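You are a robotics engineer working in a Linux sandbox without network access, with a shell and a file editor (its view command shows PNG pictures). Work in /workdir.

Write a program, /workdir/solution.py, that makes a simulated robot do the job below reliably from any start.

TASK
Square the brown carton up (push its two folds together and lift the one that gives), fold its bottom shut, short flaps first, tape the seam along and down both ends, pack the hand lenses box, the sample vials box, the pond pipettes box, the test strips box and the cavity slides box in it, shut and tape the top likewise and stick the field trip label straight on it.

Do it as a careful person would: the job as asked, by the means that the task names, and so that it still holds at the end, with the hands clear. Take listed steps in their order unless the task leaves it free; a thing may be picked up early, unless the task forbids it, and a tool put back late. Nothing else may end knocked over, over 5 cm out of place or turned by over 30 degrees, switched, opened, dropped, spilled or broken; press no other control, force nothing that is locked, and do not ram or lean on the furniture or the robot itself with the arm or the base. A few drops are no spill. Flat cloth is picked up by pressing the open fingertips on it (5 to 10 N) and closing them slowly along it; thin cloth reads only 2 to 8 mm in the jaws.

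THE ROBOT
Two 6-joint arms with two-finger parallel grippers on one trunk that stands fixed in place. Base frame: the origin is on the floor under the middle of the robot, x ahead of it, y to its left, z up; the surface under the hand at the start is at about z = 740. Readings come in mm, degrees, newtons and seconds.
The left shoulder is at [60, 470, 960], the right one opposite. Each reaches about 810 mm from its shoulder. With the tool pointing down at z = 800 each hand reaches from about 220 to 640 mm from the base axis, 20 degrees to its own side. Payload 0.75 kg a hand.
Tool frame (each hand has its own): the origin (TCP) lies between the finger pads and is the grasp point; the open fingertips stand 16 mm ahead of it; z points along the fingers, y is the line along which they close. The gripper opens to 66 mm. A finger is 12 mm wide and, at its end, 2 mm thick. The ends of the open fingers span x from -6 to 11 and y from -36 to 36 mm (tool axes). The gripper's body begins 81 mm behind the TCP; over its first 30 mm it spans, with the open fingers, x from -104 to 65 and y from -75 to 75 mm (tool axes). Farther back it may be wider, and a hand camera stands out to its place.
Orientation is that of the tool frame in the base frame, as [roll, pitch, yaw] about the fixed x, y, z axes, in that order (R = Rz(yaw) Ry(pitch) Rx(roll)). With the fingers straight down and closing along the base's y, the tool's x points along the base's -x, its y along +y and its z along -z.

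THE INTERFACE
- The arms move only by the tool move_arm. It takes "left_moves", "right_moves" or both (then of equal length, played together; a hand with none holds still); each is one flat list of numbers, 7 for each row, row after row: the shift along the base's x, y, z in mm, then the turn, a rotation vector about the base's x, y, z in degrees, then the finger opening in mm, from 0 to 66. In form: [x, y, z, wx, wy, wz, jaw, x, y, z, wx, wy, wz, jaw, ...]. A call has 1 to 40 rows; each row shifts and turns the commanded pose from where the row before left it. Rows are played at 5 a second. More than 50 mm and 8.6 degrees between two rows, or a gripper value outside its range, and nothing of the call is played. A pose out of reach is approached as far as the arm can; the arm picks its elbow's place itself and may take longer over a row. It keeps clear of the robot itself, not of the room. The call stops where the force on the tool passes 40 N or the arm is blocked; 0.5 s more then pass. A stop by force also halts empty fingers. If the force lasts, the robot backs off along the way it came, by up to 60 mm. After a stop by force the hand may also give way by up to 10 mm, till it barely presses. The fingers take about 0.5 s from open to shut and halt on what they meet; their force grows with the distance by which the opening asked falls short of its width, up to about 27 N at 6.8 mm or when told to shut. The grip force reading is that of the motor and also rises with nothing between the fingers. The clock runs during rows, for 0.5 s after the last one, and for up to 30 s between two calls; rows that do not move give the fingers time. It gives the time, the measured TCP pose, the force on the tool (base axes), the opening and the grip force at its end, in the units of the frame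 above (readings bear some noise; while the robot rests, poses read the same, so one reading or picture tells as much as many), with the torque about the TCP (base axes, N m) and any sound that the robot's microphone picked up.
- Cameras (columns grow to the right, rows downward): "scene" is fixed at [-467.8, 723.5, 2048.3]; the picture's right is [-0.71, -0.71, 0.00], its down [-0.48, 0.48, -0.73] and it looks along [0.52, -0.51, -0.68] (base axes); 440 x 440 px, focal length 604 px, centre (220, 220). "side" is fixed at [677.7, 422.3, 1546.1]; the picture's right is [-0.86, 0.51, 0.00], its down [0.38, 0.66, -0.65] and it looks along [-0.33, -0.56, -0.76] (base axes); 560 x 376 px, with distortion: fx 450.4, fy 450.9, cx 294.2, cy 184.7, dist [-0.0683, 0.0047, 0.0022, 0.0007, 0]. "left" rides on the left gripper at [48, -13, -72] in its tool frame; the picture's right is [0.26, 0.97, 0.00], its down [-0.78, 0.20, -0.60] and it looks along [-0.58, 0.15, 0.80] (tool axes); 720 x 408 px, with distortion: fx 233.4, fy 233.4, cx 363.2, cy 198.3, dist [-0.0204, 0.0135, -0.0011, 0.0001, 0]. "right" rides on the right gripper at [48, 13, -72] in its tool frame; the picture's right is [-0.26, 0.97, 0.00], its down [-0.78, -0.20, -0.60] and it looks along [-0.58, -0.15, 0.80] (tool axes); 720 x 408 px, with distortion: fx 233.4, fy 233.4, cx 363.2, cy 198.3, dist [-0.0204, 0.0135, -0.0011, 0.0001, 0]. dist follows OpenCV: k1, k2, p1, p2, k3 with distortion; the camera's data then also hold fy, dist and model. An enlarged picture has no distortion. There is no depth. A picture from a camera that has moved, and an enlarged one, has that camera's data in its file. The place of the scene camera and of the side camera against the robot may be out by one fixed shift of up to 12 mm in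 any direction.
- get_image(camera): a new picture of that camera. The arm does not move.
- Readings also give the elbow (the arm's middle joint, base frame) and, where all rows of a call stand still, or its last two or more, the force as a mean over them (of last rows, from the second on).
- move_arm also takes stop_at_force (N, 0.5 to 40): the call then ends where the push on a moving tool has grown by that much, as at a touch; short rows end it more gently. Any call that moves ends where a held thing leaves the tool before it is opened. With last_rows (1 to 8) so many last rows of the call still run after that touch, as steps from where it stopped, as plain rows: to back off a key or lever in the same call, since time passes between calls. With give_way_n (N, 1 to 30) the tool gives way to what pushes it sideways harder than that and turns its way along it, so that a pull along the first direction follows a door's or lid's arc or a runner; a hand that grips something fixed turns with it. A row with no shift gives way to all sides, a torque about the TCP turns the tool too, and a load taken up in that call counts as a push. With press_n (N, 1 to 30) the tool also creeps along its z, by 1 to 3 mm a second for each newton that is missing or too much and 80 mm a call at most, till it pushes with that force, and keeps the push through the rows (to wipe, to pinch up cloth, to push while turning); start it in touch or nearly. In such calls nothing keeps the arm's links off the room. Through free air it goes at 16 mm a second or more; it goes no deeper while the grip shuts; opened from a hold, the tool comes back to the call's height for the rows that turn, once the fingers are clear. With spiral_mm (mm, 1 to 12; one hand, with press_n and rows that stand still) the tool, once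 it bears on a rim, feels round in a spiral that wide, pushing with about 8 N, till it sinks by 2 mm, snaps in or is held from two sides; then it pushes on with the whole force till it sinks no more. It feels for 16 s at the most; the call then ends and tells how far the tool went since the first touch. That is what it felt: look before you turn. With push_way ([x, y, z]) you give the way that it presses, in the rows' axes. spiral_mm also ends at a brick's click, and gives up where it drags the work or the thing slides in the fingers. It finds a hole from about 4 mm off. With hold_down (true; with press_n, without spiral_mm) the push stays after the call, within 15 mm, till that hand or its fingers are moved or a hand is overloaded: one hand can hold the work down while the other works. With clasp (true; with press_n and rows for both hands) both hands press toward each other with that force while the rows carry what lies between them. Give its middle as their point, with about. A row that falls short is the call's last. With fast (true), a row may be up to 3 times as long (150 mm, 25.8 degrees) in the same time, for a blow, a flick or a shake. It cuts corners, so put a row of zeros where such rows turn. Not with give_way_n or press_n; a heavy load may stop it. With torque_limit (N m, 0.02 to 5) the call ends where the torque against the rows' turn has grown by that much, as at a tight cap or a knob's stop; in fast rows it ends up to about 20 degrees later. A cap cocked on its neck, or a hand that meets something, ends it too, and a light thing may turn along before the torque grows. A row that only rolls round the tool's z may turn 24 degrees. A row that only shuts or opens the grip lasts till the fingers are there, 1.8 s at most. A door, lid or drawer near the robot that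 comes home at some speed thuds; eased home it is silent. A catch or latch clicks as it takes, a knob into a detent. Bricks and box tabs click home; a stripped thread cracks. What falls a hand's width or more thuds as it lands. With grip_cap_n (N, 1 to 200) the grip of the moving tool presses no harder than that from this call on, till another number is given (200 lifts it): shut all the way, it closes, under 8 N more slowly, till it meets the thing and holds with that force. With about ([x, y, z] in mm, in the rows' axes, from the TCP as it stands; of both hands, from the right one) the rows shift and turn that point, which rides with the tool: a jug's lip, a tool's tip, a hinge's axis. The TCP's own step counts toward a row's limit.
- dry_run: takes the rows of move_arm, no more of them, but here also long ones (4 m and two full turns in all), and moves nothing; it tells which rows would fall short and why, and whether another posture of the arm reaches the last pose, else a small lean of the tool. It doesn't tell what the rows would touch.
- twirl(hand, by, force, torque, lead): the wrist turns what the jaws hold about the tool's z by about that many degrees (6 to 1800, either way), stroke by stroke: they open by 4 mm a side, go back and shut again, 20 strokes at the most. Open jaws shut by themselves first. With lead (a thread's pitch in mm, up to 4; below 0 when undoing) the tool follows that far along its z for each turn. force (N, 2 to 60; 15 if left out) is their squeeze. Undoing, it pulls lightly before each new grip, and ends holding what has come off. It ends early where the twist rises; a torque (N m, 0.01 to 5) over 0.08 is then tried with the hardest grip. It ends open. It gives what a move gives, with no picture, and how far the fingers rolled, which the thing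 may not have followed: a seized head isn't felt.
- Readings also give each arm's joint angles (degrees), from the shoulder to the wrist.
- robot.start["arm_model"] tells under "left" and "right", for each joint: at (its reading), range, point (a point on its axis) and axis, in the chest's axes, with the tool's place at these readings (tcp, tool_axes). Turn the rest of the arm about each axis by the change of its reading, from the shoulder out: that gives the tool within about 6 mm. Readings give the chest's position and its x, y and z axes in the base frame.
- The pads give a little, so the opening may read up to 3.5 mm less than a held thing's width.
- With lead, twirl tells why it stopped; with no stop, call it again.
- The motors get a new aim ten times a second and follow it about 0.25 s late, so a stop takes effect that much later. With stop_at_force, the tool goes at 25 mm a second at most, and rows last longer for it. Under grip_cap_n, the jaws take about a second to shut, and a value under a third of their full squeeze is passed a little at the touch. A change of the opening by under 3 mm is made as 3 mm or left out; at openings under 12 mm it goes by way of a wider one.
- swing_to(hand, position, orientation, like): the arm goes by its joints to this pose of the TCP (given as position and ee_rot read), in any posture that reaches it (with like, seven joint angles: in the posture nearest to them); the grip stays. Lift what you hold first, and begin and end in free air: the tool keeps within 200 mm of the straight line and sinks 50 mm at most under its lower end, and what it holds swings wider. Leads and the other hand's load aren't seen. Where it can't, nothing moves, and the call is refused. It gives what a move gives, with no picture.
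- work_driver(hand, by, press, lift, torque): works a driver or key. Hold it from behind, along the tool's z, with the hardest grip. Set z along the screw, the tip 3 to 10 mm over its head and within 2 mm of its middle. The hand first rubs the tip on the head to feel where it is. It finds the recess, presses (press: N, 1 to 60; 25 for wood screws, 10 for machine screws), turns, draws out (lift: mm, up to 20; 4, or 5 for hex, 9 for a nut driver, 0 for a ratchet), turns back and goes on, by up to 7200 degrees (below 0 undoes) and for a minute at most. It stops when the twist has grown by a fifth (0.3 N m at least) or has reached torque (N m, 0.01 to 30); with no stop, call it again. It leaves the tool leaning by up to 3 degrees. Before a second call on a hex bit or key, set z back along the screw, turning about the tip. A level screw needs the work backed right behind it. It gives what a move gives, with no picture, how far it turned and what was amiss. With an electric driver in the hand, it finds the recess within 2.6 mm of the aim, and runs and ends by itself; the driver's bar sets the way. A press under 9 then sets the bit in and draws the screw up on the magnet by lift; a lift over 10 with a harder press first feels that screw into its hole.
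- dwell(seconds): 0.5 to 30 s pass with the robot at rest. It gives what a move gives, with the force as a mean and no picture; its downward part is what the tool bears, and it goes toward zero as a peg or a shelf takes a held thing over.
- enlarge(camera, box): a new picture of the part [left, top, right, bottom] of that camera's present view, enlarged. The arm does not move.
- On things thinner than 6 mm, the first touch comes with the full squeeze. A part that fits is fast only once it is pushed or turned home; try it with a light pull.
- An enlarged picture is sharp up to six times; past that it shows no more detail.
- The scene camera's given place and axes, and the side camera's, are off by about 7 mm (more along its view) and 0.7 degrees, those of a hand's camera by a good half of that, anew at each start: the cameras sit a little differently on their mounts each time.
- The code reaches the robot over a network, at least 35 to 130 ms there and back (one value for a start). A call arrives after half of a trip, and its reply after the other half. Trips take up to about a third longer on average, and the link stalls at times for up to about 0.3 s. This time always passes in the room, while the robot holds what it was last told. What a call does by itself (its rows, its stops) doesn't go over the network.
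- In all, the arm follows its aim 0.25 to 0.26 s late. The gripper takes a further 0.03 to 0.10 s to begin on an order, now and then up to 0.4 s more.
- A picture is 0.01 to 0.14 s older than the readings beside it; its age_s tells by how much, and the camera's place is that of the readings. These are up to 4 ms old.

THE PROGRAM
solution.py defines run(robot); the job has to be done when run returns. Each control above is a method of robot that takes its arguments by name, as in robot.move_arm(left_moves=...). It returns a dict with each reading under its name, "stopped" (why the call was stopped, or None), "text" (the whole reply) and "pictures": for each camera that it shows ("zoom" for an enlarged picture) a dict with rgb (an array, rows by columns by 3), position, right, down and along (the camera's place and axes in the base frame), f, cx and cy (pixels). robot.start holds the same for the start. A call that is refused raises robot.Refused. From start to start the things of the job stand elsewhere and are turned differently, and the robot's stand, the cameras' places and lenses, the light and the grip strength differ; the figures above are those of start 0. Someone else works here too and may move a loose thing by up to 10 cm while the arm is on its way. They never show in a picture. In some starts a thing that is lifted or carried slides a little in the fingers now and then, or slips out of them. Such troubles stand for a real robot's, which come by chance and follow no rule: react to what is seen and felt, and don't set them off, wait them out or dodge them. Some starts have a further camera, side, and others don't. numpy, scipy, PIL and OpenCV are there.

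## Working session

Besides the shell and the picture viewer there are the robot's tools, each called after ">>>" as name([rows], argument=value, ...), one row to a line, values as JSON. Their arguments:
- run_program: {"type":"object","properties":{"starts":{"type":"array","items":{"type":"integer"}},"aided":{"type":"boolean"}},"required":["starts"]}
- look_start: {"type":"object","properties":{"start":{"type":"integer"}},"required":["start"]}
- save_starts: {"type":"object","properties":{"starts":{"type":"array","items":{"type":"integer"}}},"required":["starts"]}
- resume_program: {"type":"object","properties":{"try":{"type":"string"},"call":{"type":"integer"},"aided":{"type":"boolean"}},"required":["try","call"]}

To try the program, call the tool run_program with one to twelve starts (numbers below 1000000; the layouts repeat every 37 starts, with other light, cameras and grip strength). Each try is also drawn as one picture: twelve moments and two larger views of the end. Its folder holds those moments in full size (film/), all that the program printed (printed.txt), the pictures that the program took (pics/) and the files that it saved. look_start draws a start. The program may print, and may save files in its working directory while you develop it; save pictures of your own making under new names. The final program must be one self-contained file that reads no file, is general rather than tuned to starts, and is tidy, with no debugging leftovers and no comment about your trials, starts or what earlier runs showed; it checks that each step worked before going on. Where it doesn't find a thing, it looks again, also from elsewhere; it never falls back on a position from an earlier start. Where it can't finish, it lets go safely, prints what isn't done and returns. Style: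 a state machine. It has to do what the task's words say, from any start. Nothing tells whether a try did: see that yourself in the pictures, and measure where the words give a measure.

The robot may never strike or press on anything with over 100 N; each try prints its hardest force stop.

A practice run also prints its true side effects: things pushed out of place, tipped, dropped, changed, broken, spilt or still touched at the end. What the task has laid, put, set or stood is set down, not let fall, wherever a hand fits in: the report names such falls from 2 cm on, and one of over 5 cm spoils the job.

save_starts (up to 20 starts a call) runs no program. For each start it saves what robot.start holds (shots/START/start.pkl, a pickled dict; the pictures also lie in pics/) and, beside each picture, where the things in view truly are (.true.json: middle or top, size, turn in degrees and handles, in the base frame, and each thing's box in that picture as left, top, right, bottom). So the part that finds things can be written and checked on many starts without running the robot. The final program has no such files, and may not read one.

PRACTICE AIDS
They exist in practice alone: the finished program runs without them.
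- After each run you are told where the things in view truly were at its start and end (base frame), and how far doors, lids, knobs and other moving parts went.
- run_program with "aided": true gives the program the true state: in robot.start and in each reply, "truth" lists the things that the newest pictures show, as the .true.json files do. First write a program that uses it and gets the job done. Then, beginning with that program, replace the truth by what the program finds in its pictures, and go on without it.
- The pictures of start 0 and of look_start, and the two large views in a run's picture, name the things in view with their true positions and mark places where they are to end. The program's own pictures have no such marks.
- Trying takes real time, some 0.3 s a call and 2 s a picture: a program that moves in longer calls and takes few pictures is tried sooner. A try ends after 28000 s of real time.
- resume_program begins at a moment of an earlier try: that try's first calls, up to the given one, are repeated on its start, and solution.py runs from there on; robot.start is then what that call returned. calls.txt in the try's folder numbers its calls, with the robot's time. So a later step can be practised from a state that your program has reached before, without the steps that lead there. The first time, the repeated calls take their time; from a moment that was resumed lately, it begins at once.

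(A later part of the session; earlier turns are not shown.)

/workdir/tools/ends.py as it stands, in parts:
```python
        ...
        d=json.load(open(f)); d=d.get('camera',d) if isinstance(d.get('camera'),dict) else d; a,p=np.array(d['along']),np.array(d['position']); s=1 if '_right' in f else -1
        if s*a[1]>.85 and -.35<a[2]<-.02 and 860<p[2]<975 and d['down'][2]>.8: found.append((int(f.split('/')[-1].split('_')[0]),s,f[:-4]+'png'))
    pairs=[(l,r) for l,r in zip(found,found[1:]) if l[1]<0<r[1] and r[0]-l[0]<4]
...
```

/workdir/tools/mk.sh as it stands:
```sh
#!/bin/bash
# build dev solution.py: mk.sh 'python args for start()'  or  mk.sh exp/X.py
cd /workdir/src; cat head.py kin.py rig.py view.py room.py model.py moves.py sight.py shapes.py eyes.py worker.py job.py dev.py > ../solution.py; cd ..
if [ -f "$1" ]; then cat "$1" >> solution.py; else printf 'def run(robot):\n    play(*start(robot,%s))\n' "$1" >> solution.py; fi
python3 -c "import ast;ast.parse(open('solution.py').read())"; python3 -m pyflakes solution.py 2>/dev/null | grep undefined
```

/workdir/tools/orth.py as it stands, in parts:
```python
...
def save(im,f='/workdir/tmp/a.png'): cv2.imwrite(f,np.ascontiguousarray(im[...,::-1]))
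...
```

View /workdir/tmp/a.png

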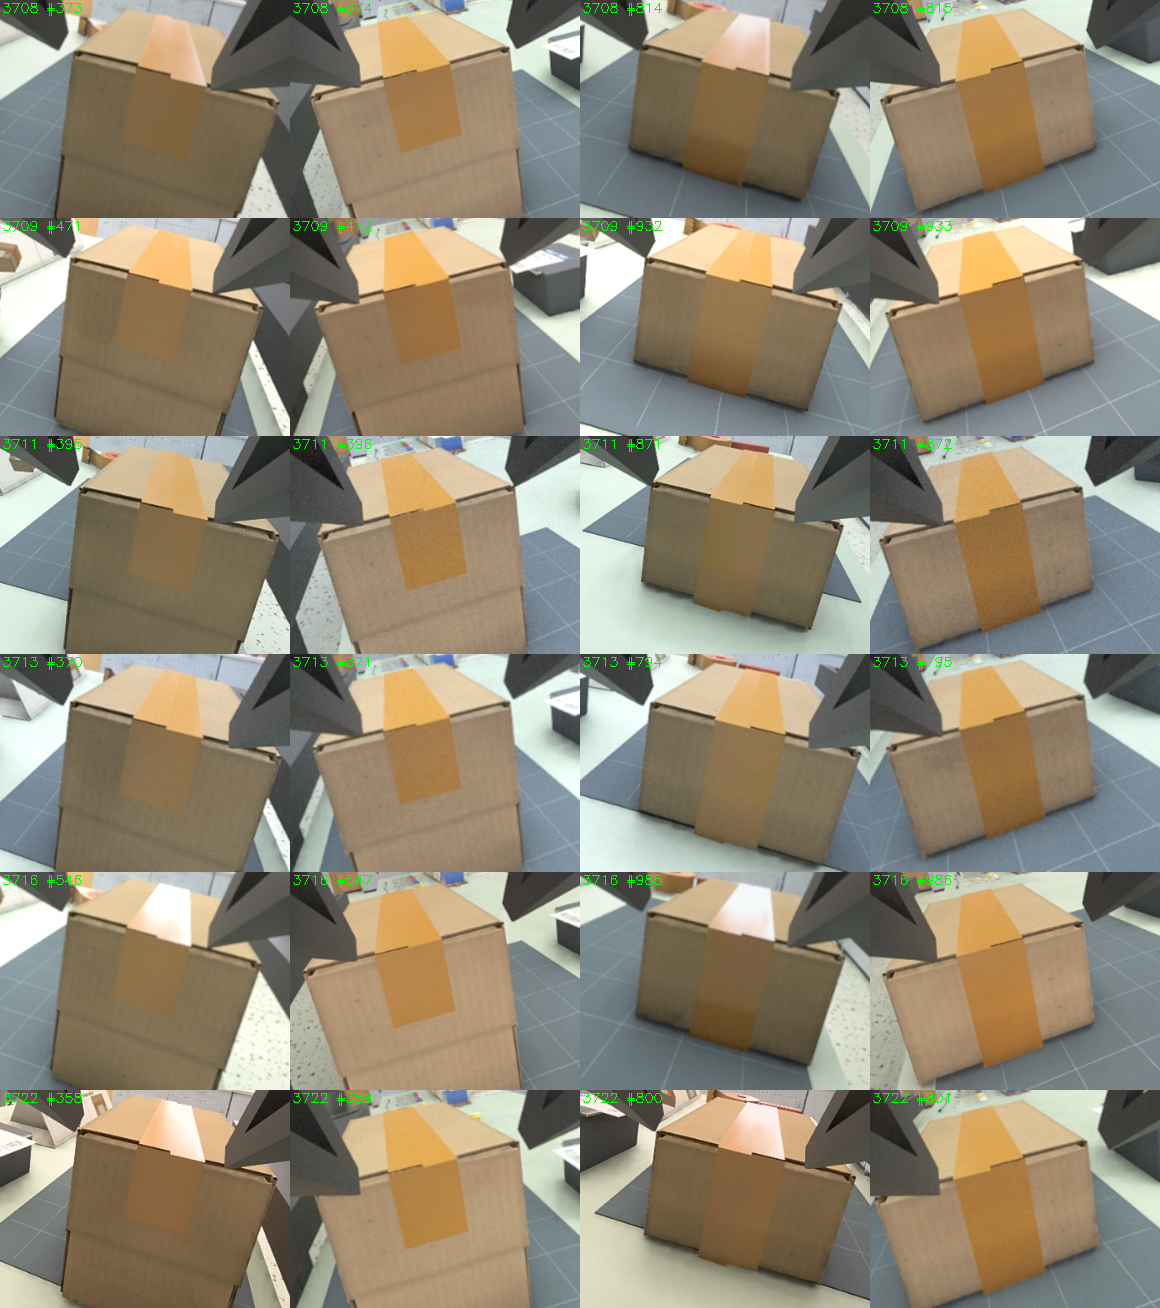

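>>> run_program(starts=[3724,3727,3728,3730,3731,3735])

```text
start 3724: the program ran to its end; ended at 1446 s after 1112 calls; force stops 1, the hardest at 40 N; side effects: none; picture: runs/148_start3724/film.png
truly, at the start (base frame, mm): brown carton middle [365.0, -126.0, 743.0], turned -98.0 degrees; hand lenses box middle [345.0, 168.0, 756.0], turned -35.0 degrees; brown carton inside top [325.0, -121.0, 815.0], turned -98.0 degrees; sample vials box middle [367.0, 62.0, 758.0], turned 82.0 degrees; pond pipettes box middle [400.0, 298.0, 754.0], turned 165.0 degrees; test strips box middle [228.0, 116.0, 753.0], turned -122.0 degrees; cavity slides box middle [550.0, 163.0, 751.0], turned 166.0 degrees; field trip label middle [555.0, -47.0, 815.0], turned -96.0 degrees; brown carton back wall middle [344.0, -265.0, 752.0], turned to 178.0 degrees (shut 90.0, open 0.0); brown carton back top flap middle [425.0, -277.0, 752.0], turned to 0.0 degrees (shut 90.0, open 0.0); brown carton left wall middle [370.0, -92.0, 750.0], turned to 2.0 degrees (shut 90.0, open 0.0); brown carton front top flap middle [445.0, -138.0, 743.0], turned to 0.0 degrees (shut 90.0, open 0.0); brown carton left top flap middle [446.0, -103.0, 750.0], turned to 0.0 degrees (shut 90.0, open 0.0); brown carton back bottom flap middle [264.0, -253.0, 752.0], turned to 0.0 degrees (shut 90.0, open 0.0); brown carton right wall middle [339.0, -300.0, 746.0], turned to 2.0 degrees (shut 90.0, open 0.0); brown carton front bottom flap middle [284.0, -114.0, 743.0], turned to 0.0 degrees (shut 90.0, open 0.0)
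truly, at the end (base frame, mm): brown carton middle [441.0, -144.0, 789.0], turned -91.0 degrees; hand lenses box middle [370.0, -116.0, 764.0], turned -180.0 degrees; brown carton inside top [370.0, -143.0, 749.0], turned -91.0 degrees; sample vials box middle [371.0, -182.0, 765.0], turned -180.0 degrees; pond pipettes box middle [369.0, -151.0, 796.0], turned -179.0 degrees; test strips box middle [353.0, -106.0, 794.0], turned -179.0 degrees; cavity slides box middle [355.0, -203.0, 794.0], turned -180.0 degrees; field trip label middle [402.0, -147.0, 837.0], turned -1.0 degrees; red tape gun middle [389.0, -515.0, 769.0], turned 12.0 degrees; brown carton right top flap middle [367.0, -217.0, 831.0], turned to 89.8 degrees (shut 90.0, open 0.0); brown carton right wall middle [368.0, -253.0, 789.0], turned to 87.2 degrees (shut 90.0, open 0.0); brown carton back top flap middle [333.0, -149.0, 834.0], turned to 90.2 degrees (shut 90.0, open 0.0); brown carton front top flap middle [406.0, -143.0, 834.0], turned to 90.1 degrees (shut 90.0, open 0.0); brown carton back wall middle [298.0, -148.0, 789.0], turned to 92.8 degrees (shut 90.0, open 0.0)
truly, parts that move: brown carton back wall turns from 90 (shut) to 0 (open) degrees: 178 at the start, 45 to 178 on the way, 92.8 at the end; brown carton back top flap turns from 90 (shut) to 0 (open) degrees: 0 at the start, -74.9 to 90.3 on the way, 90.2 at the end; brown carton left wall turns from 90 (shut) to 0 (open) degrees: 2 at the start, 2 to 135 on the way, 87.2 at the end; brown carton front top flap turns from 90 (shut) to 0 (open) degrees: 0 at the start, -99 to 90.1 on the way, 90.1 at the end; brown carton left top flap turns from 90 (shut) to 0 (open) degrees: 0 at the start, -60.2 to 103.4 on the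 way, 89.8 at the end; brown carton back bottom flap turns from 90 (shut) to 0 (open) degrees: 0 at the start, -7.9 to 90.2 on the way, 90 at the end; brown carton right wall turns from 90 (shut) to 0 (open) degrees: 2 at the start, 2 to 135 on the way, 87.2 at the end; brown carton front bottom flap turns from 90 (shut) to 0 (open) degrees: 0 at the start, -3.7 to 90.4 on the way, 90 at the end
open_carton: a move fell short: stopped in row 7 (right hand): the force on the tool passed its limit at 40 N (the readings are from after the stop); the commanded pose is now the measured one
open_carton: the fold did not give
open_carton: the carton is not to be seen
fetch_gun: a move fell short: stopped in row 7 (right hand): the held thing left the tool; the commanded pose is now the measured one
The job is done.

start 3727: the program ran to its end; ended at 1182 s after 815 calls; force stops 0; side effects: none; picture: runs/148_start3727/film.png
truly, at the start (base frame, mm): brown carton middle [409.0, -204.0, 743.0], turned -85.0 degrees; hand lenses box middle [248.0, 50.0, 756.0], turned 75.0 degrees; brown carton inside top [370.0, -208.0, 815.0], turned -85.0 degrees; sample vials box middle [558.0, 86.0, 757.0], turned -179.0 degrees; pond pipettes box middle [286.0, 198.0, 754.0], turned -9.0 degrees; test strips box middle [409.0, 63.0, 753.0], turned 86.0 degrees; cavity slides box middle [342.0, 77.0, 751.0], turned -108.0 degrees; field trip label middle [615.0, -77.0, 815.0], turned -103.0 degrees; brown carton left bottom flap middle [329.0, -176.0, 750.0], turned to 0.0 degrees (shut 90.0, open 0.0); brown carton front bottom flap middle [328.0, -211.0, 743.0], turned to 0.0 degrees (shut 90.0, open 0.0); brown carton left wall middle [406.0,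 -169.0, 750.0], turned to 2.0 degrees (shut 90.0, open 0.0); brown carton back bottom flap middle [340.0, -351.0, 752.0], turned to 0.0 degrees (shut 90.0, open 0.0); brown carton back wall middle [421.0, -344.0, 752.0], turned to 178.0 degrees (shut 90.0, open 0.0); brown carton left top flap middle [483.0, -163.0, 750.0], turned to 0.0 degrees (shut 90.0, open 0.0); brown carton front top flap middle [490.0, -197.0, 743.0], turned to 0.0 degrees (shut 90.0, open 0.0); brown carton back top flap middle [502.0, -337.0, 752.0], turned to 0.0 degrees (shut 90.0, open 0.0)
truly, at the end (base frame, mm): brown carton middle [430.0, -160.0, 789.0], turned -96.0 degrees; hand lenses box middle [366.0, -119.0, 764.0], turned 174.0 degrees; brown carton inside top [358.0, -153.0, 749.0], turned -96.0 degrees; sample vials box middle [357.0, -188.0, 765.0], turned -6.0 degrees; pond pipettes box middle [358.0, -154.0, 796.0], turned 171.0 degrees; test strips box middle [351.0, -104.0, 794.0], turned 172.0 degrees; cavity slides box middle [338.0, -209.0, 794.0], turned 174.0 degrees; field trip label middle [389.0, -159.0, 837.0], turned -5.0 degrees; red tape gun middle [357.0, -612.0, 769.0], turned 6.0 degrees; brown carton right top flap middle [350.0, -227.0, 831.0], turned to 90.0 degrees (shut 90.0, open 0.0); brown carton right wall middle [348.0, -263.0, 789.0], turned to 87.2 degrees (shut 90.0, open 0.0); brown carton back top flap middle [322.0, -156.0, 834.0], turned to 90.2 degrees (shut 90.0, open 0.0); brown carton front top flap middle [394.0, -156.0, 834.0], turned to 90.3 degrees (shut 90.0, open 0.0); carton leaflet middle [681.0, -494.0, 873.0], turned -81.0 degrees; brown carton back wall middle [286.0, -153.0, 789.0], turned to 92.8 degrees (shut 90.0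, open 0.0)
truly, parts that move: brown carton left bottom flap turns from 90 (shut) to 0 (open) degrees: 0 at the start, -0.2 to 103 on the way, 89.7 at the end; brown carton front bottom flap turns from 90 (shut) to 0 (open) degrees: 0 at the start, -3.8 to 90.3 on the way, 90 at the end; brown carton left wall turns from 90 (shut) to 0 (open) degrees: 2 at the start, 2 to 135 on the way, 87.2 at the end; brown carton back bottom flap turns from 90 (shut) to 0 (open) degrees: 0 at the start, -9 to 90.3 on the way, 90 at the end; brown carton back wall turns from 90 (shut) to 0 (open) degrees: 178 at the start, 45 to 178 on the way, 92.8 at the end; brown carton left top flap turns from 90 (shut) to 0 (open) degrees: 0 at the start, -58.3 to 109 on the way, 90 at the end; brown carton front top flap turns from 90 (shut) to 0 (open) degrees: 0 at the start, -99.4 to 90.4 on the way, 90.3 at the end; brown carton back top flap turns from 90 (shut) to 0 (open) degrees: 0 at the start, -62.7 to 90.3 on the way, 90.2 at the end
The job is done.

start 3728: the program ran to its end; ended at 1202 s after 839 calls; force stops 0; side effects: none; picture: runs/148_start3728/film.png
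truly, at the start (base frame, mm): brown carton middle [382.0, -246.0, 743.0], turned -94.0 degrees; hand lenses box middle [283.0, 63.0, 756.0], turned 154.0 degrees; brown carton inside top [342.0, -244.0, 815.0], turned -94.0 degrees; sample vials box middle [558.0, -19.0, 757.0], turned 58.0 degrees; pond pipettes box middle [432.0, 147.0, 754.0], turned 123.0 degrees; test strips box middle [289.0, -74.0, 754.0], turned -157.0 degrees; cavity slides box middle [406.0, -23.0, 751.0], turned -62.0 degrees; field trip label middle [664.0, -135.0, 815.0], turned -104.0 degrees; brown carton back wall middle [373.0, -386.0, 752.0], turned to 178.0 degrees (shut 90.0, open 0.0); brown carton back top flap middle [454.0, -391.0, 752.0], turned to 0.0 degrees (shut 90.0, open 0.0); brown carton left bottom flap middle [307.0, -206.0, 750.0], turned to 0.0 degrees (shut 90.0, open 0.0); brown carton right wall middle [371.0, -421.0, 746.0], turned to 2.0 degrees (shut 90.0, open 0.0); brown carton right top flap middle [448.0, -426.0, 746.0], turned to -0.0 degrees (shut 90.0, open 0.0); brown carton left wall middle [384.0, -211.0, 750.0], turned to 2.0 degrees (shut 90.0, open 0.0); brown carton front top flap middle [463.0, -251.0, 743.0], turned to 0.0 degrees (shut 90.0, open 0.0); brown carton back bottom flap middle [292.0, -381.0, 752.0], turned to 0.0 degrees (shut 90.0, open 0.0)
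truly, at the end (base frame, mm): brown carton middle [444.0, -155.0, 789.0], turned -92.0 degrees; hand lenses box middle [375.0, -113.0, 765.0], turned 178.0 degrees; brown carton inside top [372.0, -153.0, 749.0], turned -92.0 degrees; sample vials box middle [371.0, -187.0, 765.0], turned 179.0 degrees; pond pipettes box middle [368.0, -152.0, 794.0], turned 178.0 degrees; test strips box middle [358.0, -101.0, 794.0], turned 177.0 degrees; cavity slides box middle [354.0, -204.0, 794.0], turned 178.0 degrees; field trip label middle [405.0, -155.0, 837.0], turned -2.0 degrees; brown carton right top flap middle [369.0, -227.0, 831.0], turned to 90.0 degrees (shut 90.0, open 0.0); brown carton right wall middle [369.0, -263.0, 789.0], turned to 87.2 degrees (shut 90.0, open 0.0); red tape gun middle [485.0, -656.0, 769.0], turned 7.0 degrees; brown carton back top flap middle [336.0, -158.0, 834.0], turned to 90.2 degrees (shut 90.0, open 0.0); brown carton front top flap middle [408.0, -154.0, 834.0], turned to 90.3 degrees (shut 90.0, open 0.0); brown carton back wall middle [300.0, -158.0, 789.0], turned to 92.8 degrees (shut 90.0, open 0.0)
truly, parts that move: brown carton back wall turns from 90 (shut) to 0 (open) degrees: 178 at the start, 45 to 178 on the way, 92.8 at the end; brown carton back top flap turns from 90 (shut) to 0 (open) degrees: 0 at the start, -76 to 90.9 on the way, 90.2 at the end; brown carton left bottom flap turns from 90 (shut) to 0 (open) degrees: 0 at the start, -1.5 to 106.4 on the way, 89.7 at the end; brown carton right wall turns from 90 (shut) to 0 (open) degrees: 2 at the start, 2 to 135 on the way, 87.2 at the end; brown carton right top flap turns from 90 (shut) to 0 (open) degrees: -0 at the start, -80.3 to 111.3 on the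 way, 90 at the end; brown carton left wall turns from 90 (shut) to 0 (open) degrees: 2 at the start, 2 to 135 on the way, 87.2 at the end; brown carton front top flap turns from 90 (shut) to 0 (open) degrees: 0 at the start, -103.8 to 90.3 on the way, 90.3 at the end; brown carton back bottom flap turns from 90 (shut) to 0 (open) degrees: 0 at the start, -9.5 to 90.2 on the way, 90 at the end
The job is done.

start 3730: the program ran to its end; ended at 1286 s after 915 calls; force stops 1, the hardest at 40 N; side effects: none; picture: runs/148_start3730/film.png
truly, at the start (base frame, mm): brown carton middle [357.0, -175.0, 743.0], turned -87.0 degrees; hand lenses box middle [272.0, 85.0, 756.0], turned -9.0 degrees; brown carton inside top [318.0, -177.0, 815.0], turned -87.0 degrees; sample vials box middle [627.0, 66.0, 757.0], turned 126.0 degrees; pond pipettes box middle [300.0, 239.0, 754.0], turned -38.0 degrees; test strips box middle [539.0, 254.0, 753.0], turned -17.0 degrees; cavity slides box middle [485.0, 101.0, 751.0], turned 116.0 degrees; field trip label middle [625.0, -70.0, 815.0], turned -111.0 degrees; brown carton back wall middle [365.0, -314.0, 752.0], turned to 178.0 degrees (shut 90.0, open 0.0); brown carton back bottom flap middle [284.0, -319.0, 752.0], turned to 0.0 degrees (shut 90.0, open 0.0); brown carton left wall middle [355.0, -140.0, 750.0], turned to 2.0 degrees (shut 90.0, open 0.0); brown carton front bottom flap middle [276.0, -179.0, 743.0], turned to 0.0 degrees (shut 90.0, open 0.0); brown carton back top flap middle [446.0, -310.0, 752.0], turned to 0.0 degrees (shut 90.0, open 0.0); brown carton left bottom flap middle [278.0, -144.0, 750.0], turned to 0.0 degrees (shut 90.0, open 0.0); brown carton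 front top flap middle [439.0, -170.0, 743.0], turned to 0.0 degrees (shut 90.0, open 0.0); brown carton left top flap middle [433.0, -135.0, 750.0], turned to 0.0 degrees (shut 90.0, open 0.0)
truly, at the end (base frame, mm): brown carton middle [435.0, -153.0, 789.0], turned -93.0 degrees; hand lenses box middle [364.0, -122.0, 764.0], turned 177.0 degrees; brown carton inside top [363.0, -150.0, 749.0], turned -93.0 degrees; sample vials box middle [361.0, -189.0, 765.0], turned 177.0 degrees; pond pipettes box middle [358.0, -158.0, 796.0], turned -2.0 degrees; test strips box middle [347.0, -112.0, 794.0], turned -3.0 degrees; cavity slides box middle [345.0, -211.0, 794.0], turned 177.0 degrees; field trip label middle [329.0, -149.0, 836.0], turned 178.0 degrees; red tape gun middle [462.0, -529.0, 769.0], turned 12.0 degrees; brown carton right top flap middle [358.0, -224.0, 831.0], turned to 90.0 degrees (shut 90.0, open 0.0); brown carton right wall middle [357.0, -260.0, 789.0], turned to 87.2 degrees (shut 90.0, open 0.0); brown carton back top flap middle [327.0, -154.0, 834.0], turned to 90.3 degrees (shut 90.0, open 0.0); brown carton front top flap middle [399.0, -151.0, 834.0], turned to 90.1 degrees (shut 90.0, open 0.0)
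truly, parts that move: brown carton back wall turns from 90 (shut) to 0 (open) degrees: 178 at the start, 45 to 178 on the way, 92.8 at the end; brown carton back bottom flap turns from 90 (shut) to 0 (open) degrees: 0 at the start, -7.4 to 90.3 on the way, 90 at the end; brown carton left wall turns from 90 (shut) to 0 (open) degrees: 2 at the start, 2 to 135 on the way, 87.2 at the end; brown carton front bottom flap turns from 90 (shut) to 0 (open) degrees: 0 at the start, -1.2 to 90.3 on the way, 90 at the end; brown carton back top flap turns from 90 (shut) to 0 (open) degrees: 0 at the start, -61.5 to 90.3 on the way, 90.3 at the end; brown carton left bottom flap turns from 90 (shut) to 0 (open) degrees: 0 at the start, 0 to 102.4 on the way, 89.7 at the end; brown carton front top flap turns from 90 (shut) to 0 (open) degrees: 0 at the start, -98.6 to 90.2 on the way, 90.1 at the end; brown carton left top flap turns from 90 (shut) to 0 (open) degrees: 0 at the start, -59.4 to 108.3 on the way, 90 at the end
open_carton: a move fell short: stopped in row 8 (left hand): the force on the tool passed its limit at 40 N (the readings are from after the stop); the commanded pose is now the measured one
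open_carton: the fold did not give
The job is done.

start 3731: the program ran to its end; ended at 1201 s after 820 calls; force stops 0; side effects: none; picture: runs/148_start3731/film.png
truly, at the start (base frame, mm): brown carton middle [430.0, -120.0, 743.0], turned -86.0 degrees; hand lenses box middle [326.0, 172.0, 756.0], turned -122.0 degrees; brown carton inside top [390.0, -122.0, 815.0], turned -86.0 degrees; sample vials box middle [479.0, 251.0, 757.0], turned -94.0 degrees; pond pipettes box middle [341.0, 303.0, 754.0], turned -180.0 degrees; test strips box middle [494.0, 135.0, 753.0], turned 140.0 degrees; cavity slides box middle [640.0, 183.0, 751.0], turned -126.0 degrees; field trip label middle [609.0, -54.0, 815.0], turned -87.0 degrees; brown carton left bottom flap middle [350.0, -89.0, 750.0], turned to 0.0 degrees (shut 90.0, open 0.0); brown carton front bottom flap middle [349.0, -125.0, 743.0], turned to 0.0 degrees (shut 90.0, open 0.0); brown carton back bottom flap middle [358.0, -264.0, 752.0], turned to 0.0 degrees (shut 90.0, open 0.0); brown carton left wall middle [428.0, -85.0, 750.0], turned to 2.0 degrees (shut 90.0, open 0.0); brown carton back wall middle [439.0, -259.0, 752.0], turned to 178.0 degrees (shut 90.0, open 0.0); brown carton left top flap middle [505.0, -80.0, 750.0], turned to 0.0 degrees (shut 90.0, open 0.0); brown carton front top flap middle [511.0, -115.0, 743.0], turned to 0.0 degrees (shut 90.0, open 0.0); brown carton back top flap middle [520.0, -254.0, 752.0], turned to 0.0 degrees (shut 90.0, open 0.0)
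truly, at the end (base frame, mm): brown carton middle [435.0, -160.0, 789.0], turned -95.0 degrees; hand lenses box middle [363.0, -117.0, 765.0], turned 173.0 degrees; brown carton inside top [363.0, -154.0, 749.0], turned -95.0 degrees; pond pipettes box middle [358.0, -156.0, 794.0], turned 174.0 degrees; test strips box middle [351.0, -105.0, 794.0], turned 175.0 degrees; cavity slides box middle [339.0, -207.0, 794.0], turned -5.0 degrees; field trip label middle [395.0, -157.0, 837.0], turned -5.0 degrees; brown carton right top flap middle [355.0, -228.0, 831.0], turned to 89.9 degrees (shut 90.0, open 0.0); brown carton back top flap middle [327.0, -157.0, 834.0], turned to 90.2 degrees (shut 90.0, open 0.0); brown carton right wall middle [353.0, -264.0, 789.0], turned to 87.2 degrees (shut 90.0, open 0.0); brown carton front top flap middle [399.0, -157.0, 834.0], turned to 90.3 degrees (shut 90.0, open 0.0); brown carton back wall middle [291.0, -154.0, 789.0], turned to 92.8 degrees (shut 90.0, open 0.0); brown carton left top flap middle [371.0, -87.0, 831.0], turned to 89.9 degrees (shut 90.0, open 0.0); brown carton back bottom flap middle [327.0, -157.0, 743.0], turned to 90.0 degrees (shut 90.0, open 0.0); brown carton front bottom flap middle [399.0, -157.0, 743.0], turned to 90.0 degrees (shut 90.0, open 0.0); brown carton left wall middle [372.0, -51.0, 789.0], turned to 87.2 degrees (shut 90.0, open 0.0)
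truly, parts that move: brown carton left bottom flap turns from 90 (shut) to 0 (open) degrees: 0 at the start, 0 to 105.7 on the way, 89.7 at the end; brown carton front bottom flap turns from 90 (shut) to 0 (open) degrees: 0 at the start, -2.3 to 90.4 on the way, 90 at the end; brown carton back bottom flap turns from 90 (shut) to 0 (open) degrees: 0 at the start, -9.6 to 90.2 on the way, 90 at the end; brown carton left wall turns from 90 (shut) to 0 (open) degrees: 2 at the start, 2 to 135 on the way, 87.2 at the end; brown carton back wall turns from 90 (shut) to 0 (open) degrees: 178 at the start, 45 to 178 on the way, 92.8 at the end; brown carton left top flap turns from 90 (shut) to 0 (open) degrees: 0 at the start, -58 to 109.7 on the way, 89.9 at the end; brown carton front top flap turns from 90 (shut) to 0 (open) degrees: 0 at the start, -99.6 to 90.4 on the way, 90.3 at the end; brown carton back top flap turns from 90 (shut) to 0 (open) degrees: 0 at the start, -60.7 to 90.3 on the way, 90.2 at the end
pack_boxes: a move fell short: stopped in row 6 (left hand): the held thing left the tool; the commanded pose is now the measured one
The job is done.

start 3735: the program ran to its end; ended at 1378 s after 1034 calls; force stops 0; side effects: none; picture: runs/148_start3735/film.png
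truly, at the start (base frame, mm): brown carton middle [371.0, -199.0, 743.0], turned -82.0 degrees; hand lenses box middle [399.0, 181.0, 756.0], turned 137.0 degrees; brown carton inside top [331.0, -204.0, 815.0], turned -82.0 degrees; sample vials box middle [381.0, 29.0, 757.0], turned -22.0 degrees; pond pipettes box middle [527.0, 25.0, 754.0], turned 15.0 degrees; test strips box middle [287.0, 149.0, 753.0], turned 126.0 degrees; cavity slides box middle [267.0, 38.0, 751.0], turned -146.0 degrees; field trip label middle [595.0, -118.0, 815.0], turned -74.0 degrees; brown carton back wall middle [389.0, -338.0, 752.0], turned to 178.0 degrees (shut 90.0, open 0.0); brown carton back bottom flap middle [309.0, -349.0, 752.0], turned to 0.0 degrees (shut 90.0, open 0.0); brown carton right wall middle [394.0, -373.0, 746.0], turned to 2.0 degrees (shut 90.0, open 0.0); brown carton right bottom flap middle [317.0, -383.0, 746.0], turned to -0.0 degrees (shut 90.0, open 0.0); brown carton front bottom flap middle [290.0, -210.0, 743.0], turned to 0.0 degrees (shut 90.0, open 0.0); brown carton back top flap middle [470.0, -327.0, 752.0], turned to 0.0 degrees (shut 90.0, open 0.0); brown carton left wall middle [366.0, -164.0, 750.0], turned to 2.0 degrees (shut 90.0, open 0.0); brown carton left bottom flap middle [289.0, -175.0, 750.0], turned to 0.0 degrees (shut 90.0, open 0.0)
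truly, at the end (base frame, mm): brown carton middle [430.0, -167.0, 789.0], turned -97.0 degrees; brown carton inside top [358.0, -159.0, 749.0], turned -97.0 degrees; sample vials box middle [352.0, -190.0, 765.0], turned 175.0 degrees; pond pipettes box middle [349.0, -158.0, 795.0], turned 172.0 degrees; test strips box middle [346.0, -106.0, 794.0], turned 173.0 degrees; cavity slides box middle [333.0, -208.0, 794.0], turned 172.0 degrees; field trip label middle [388.0, -163.0, 837.0], turned -7.0 degrees; red tape gun middle [358.0, -622.0, 769.0], turned 11.0 degrees; brown carton right top flap middle [348.0, -232.0, 831.0], turned to 89.8 degrees (shut 90.0, open 0.0); brown carton right wall middle [345.0, -268.0, 789.0], turned to 87.7 degrees (shut 90.0, open 0.0); brown carton back top flap middle [322.0, -160.0, 834.0], turned to 90.1 degrees (shut 90.0, open 0.0); brown carton front top flap middle [394.0, -163.0, 835.0], turned to 89.9 degrees (shut 90.0, open 0.0); brown carton right bottom flap middle [348.0, -232.0, 747.0], turned to 89.7 degrees (shut 90.0, open 0.0)
truly, parts that move: brown carton back wall turns from 90 (shut) to 0 (open) degrees: 178 at the start, 45 to 178 on the way, 92.3 at the end; brown carton back bottom flap turns from 90 (shut) to 0 (open) degrees: 0 at the start, -9.4 to 90.1 on the way, 90 at the end; brown carton right wall turns from 90 (shut) to 0 (open) degrees: 2 at the start, 2 to 135 on the way, 87.7 at the end; brown carton right bottom flap turns from 90 (shut) to 0 (open) degrees: -0 at the start, -0 to 106.6 on the way, 89.7 at the end; brown carton front bottom flap turns from 90 (shut) to 0 (open) degrees: 0 at the start, -0.8 to 90.3 on the way, 90 at the end; brown carton back top flap turns from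 90 (shut) to 0 (open) degrees: 0 at the start, -58.2 to 90.3 on the way, 90.1 at the end; brown carton left wall turns from 90 (shut) to 0 (open) degrees: 2 at the start, 2 to 135 on the way, 87.8 at the end; brown carton left bottom flap turns from 90 (shut) to 0 (open) degrees: 0 at the start, 0 to 110.3 on the way, 89.7 at the end
clear_site: a move fell short: stopped in row 5 (left hand): the held thing left the tool; the commanded pose is now the measured one
drag_carton: the flat carton does not follow the hand
pack_boxes: a move fell short: stopped in row 3 (right hand): the held thing left the tool; the commanded pose is now the measured one
pack_boxes: the fingers have landed on the pond pipettes box
The job is done.
```

```bash
cd /workdir; python3 tools/ends.py '148_*'; python3 - <<'EOF'
import glob,numpy as np,cv2
from PIL import Image
ims=[]
for run in sorted(glob.glob('/workdir/runs/14[78]_*')):
    fs=sorted(glob.glob(run+'/pics/*_zoom.png'),key=lambda f:int(f.split('/')[-1].split('_')[0]))
    im=np.array(Image.open(fs[-1]).convert('RGB').resize((300,300))).copy(); cv2.putText(im,run.split('start')[-1],(3,14),0,.5,(0,255,0)); ims.append(im)
Image.fromarray(np.vstack([np.hstack(ims[i:i+4]) for i in range(0,12,4)])).save('/workdir/tmp/b.png')
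EOF
```

```text
10
```

View /workdir/tmp/a.png

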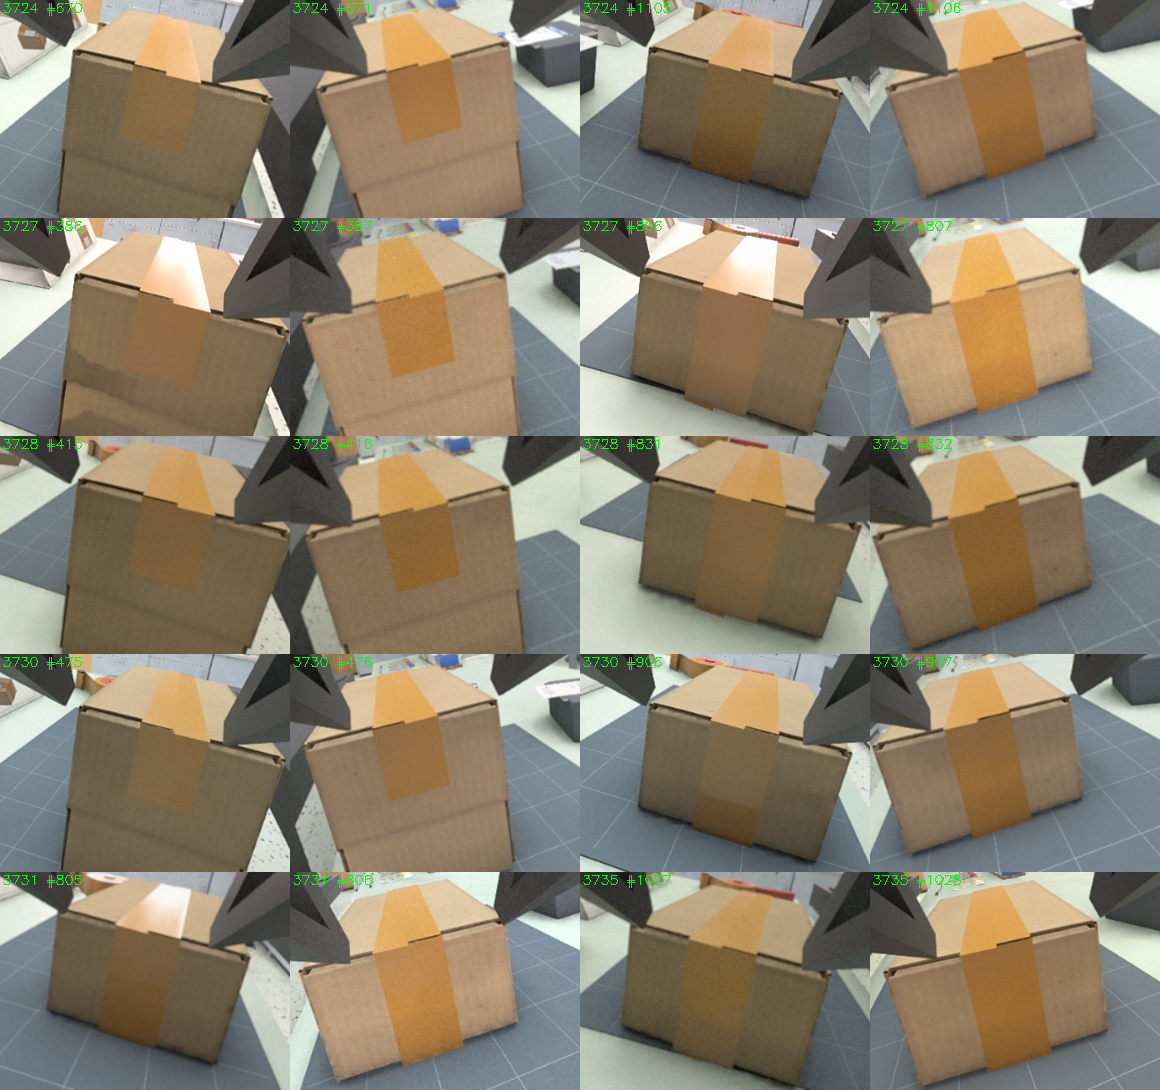

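View /workdir/tmp/b.png

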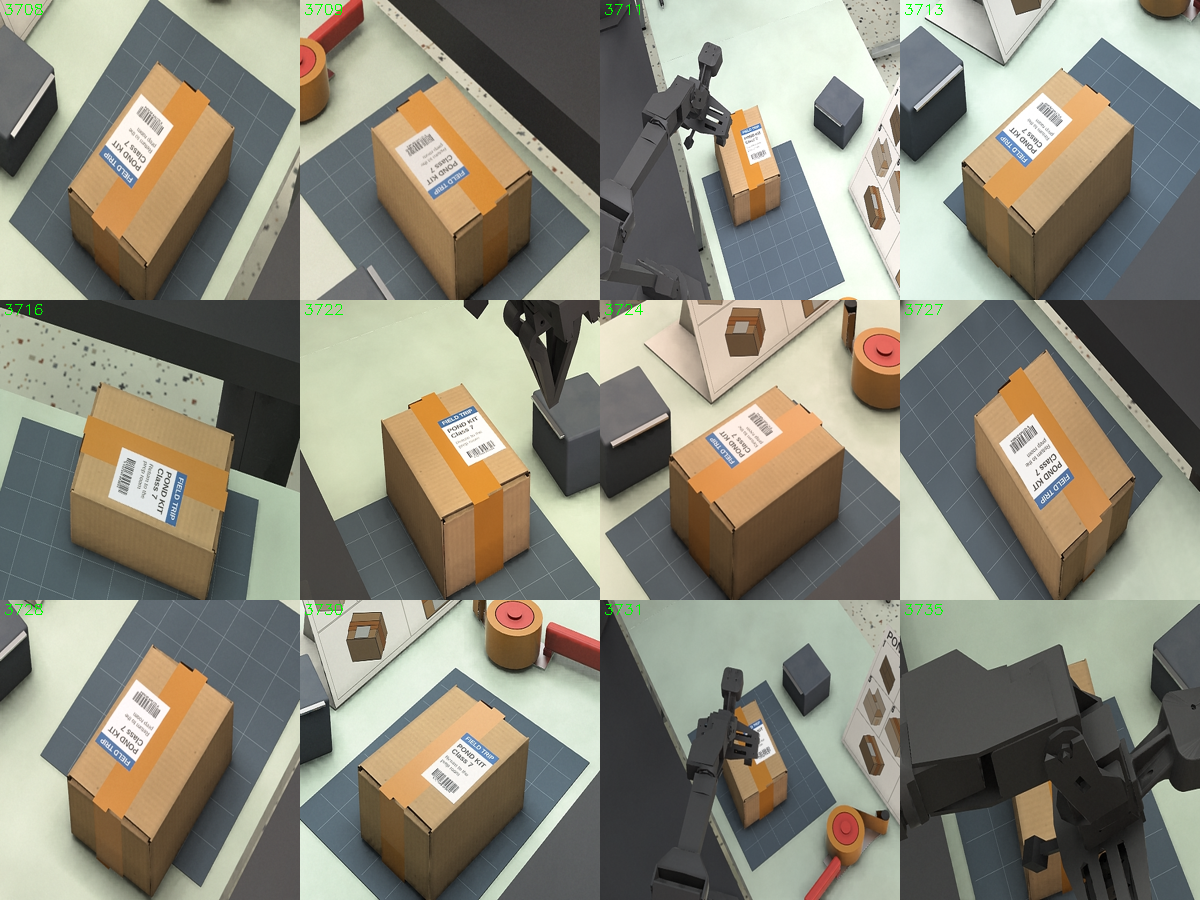

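```bash
cd /workdir; sed -i 's/s\*a\[1\]>.85 and -.35<a\[2\]<-.02 and 860<p\[2\]<975/s*a[1]>.75 and -.4<a[2]<.05 and 850<p[2]<1010/' tools/ends.py; python3 tools/ends.py '148_start373[15]'; python3 - <<'EOF'
from PIL import Image
import glob
a=Image.open('/workdir/tmp/a.png'); f=Image.open('/workdir/runs/148_start3735/film.png'); print(f.size,a.size)
w,h=f.size; f=f.crop((0,int(h*.55),w,h)); f=f.resize((1160,int(f.size[1]*1160/w)))
o=Image.new('RGB',(1160,a.size[1]+f.size[1])); o.paste(a,(0,0)); o.paste(f,(0,a.size[1])); o.save('/workdir/tmp/a.png')
EOF
tools/mk.sh "halt=8,peek=1,stop='stand_bottom_up',quiet=False"
```

```text
4
(1280, 1000) (1160, 436)
```

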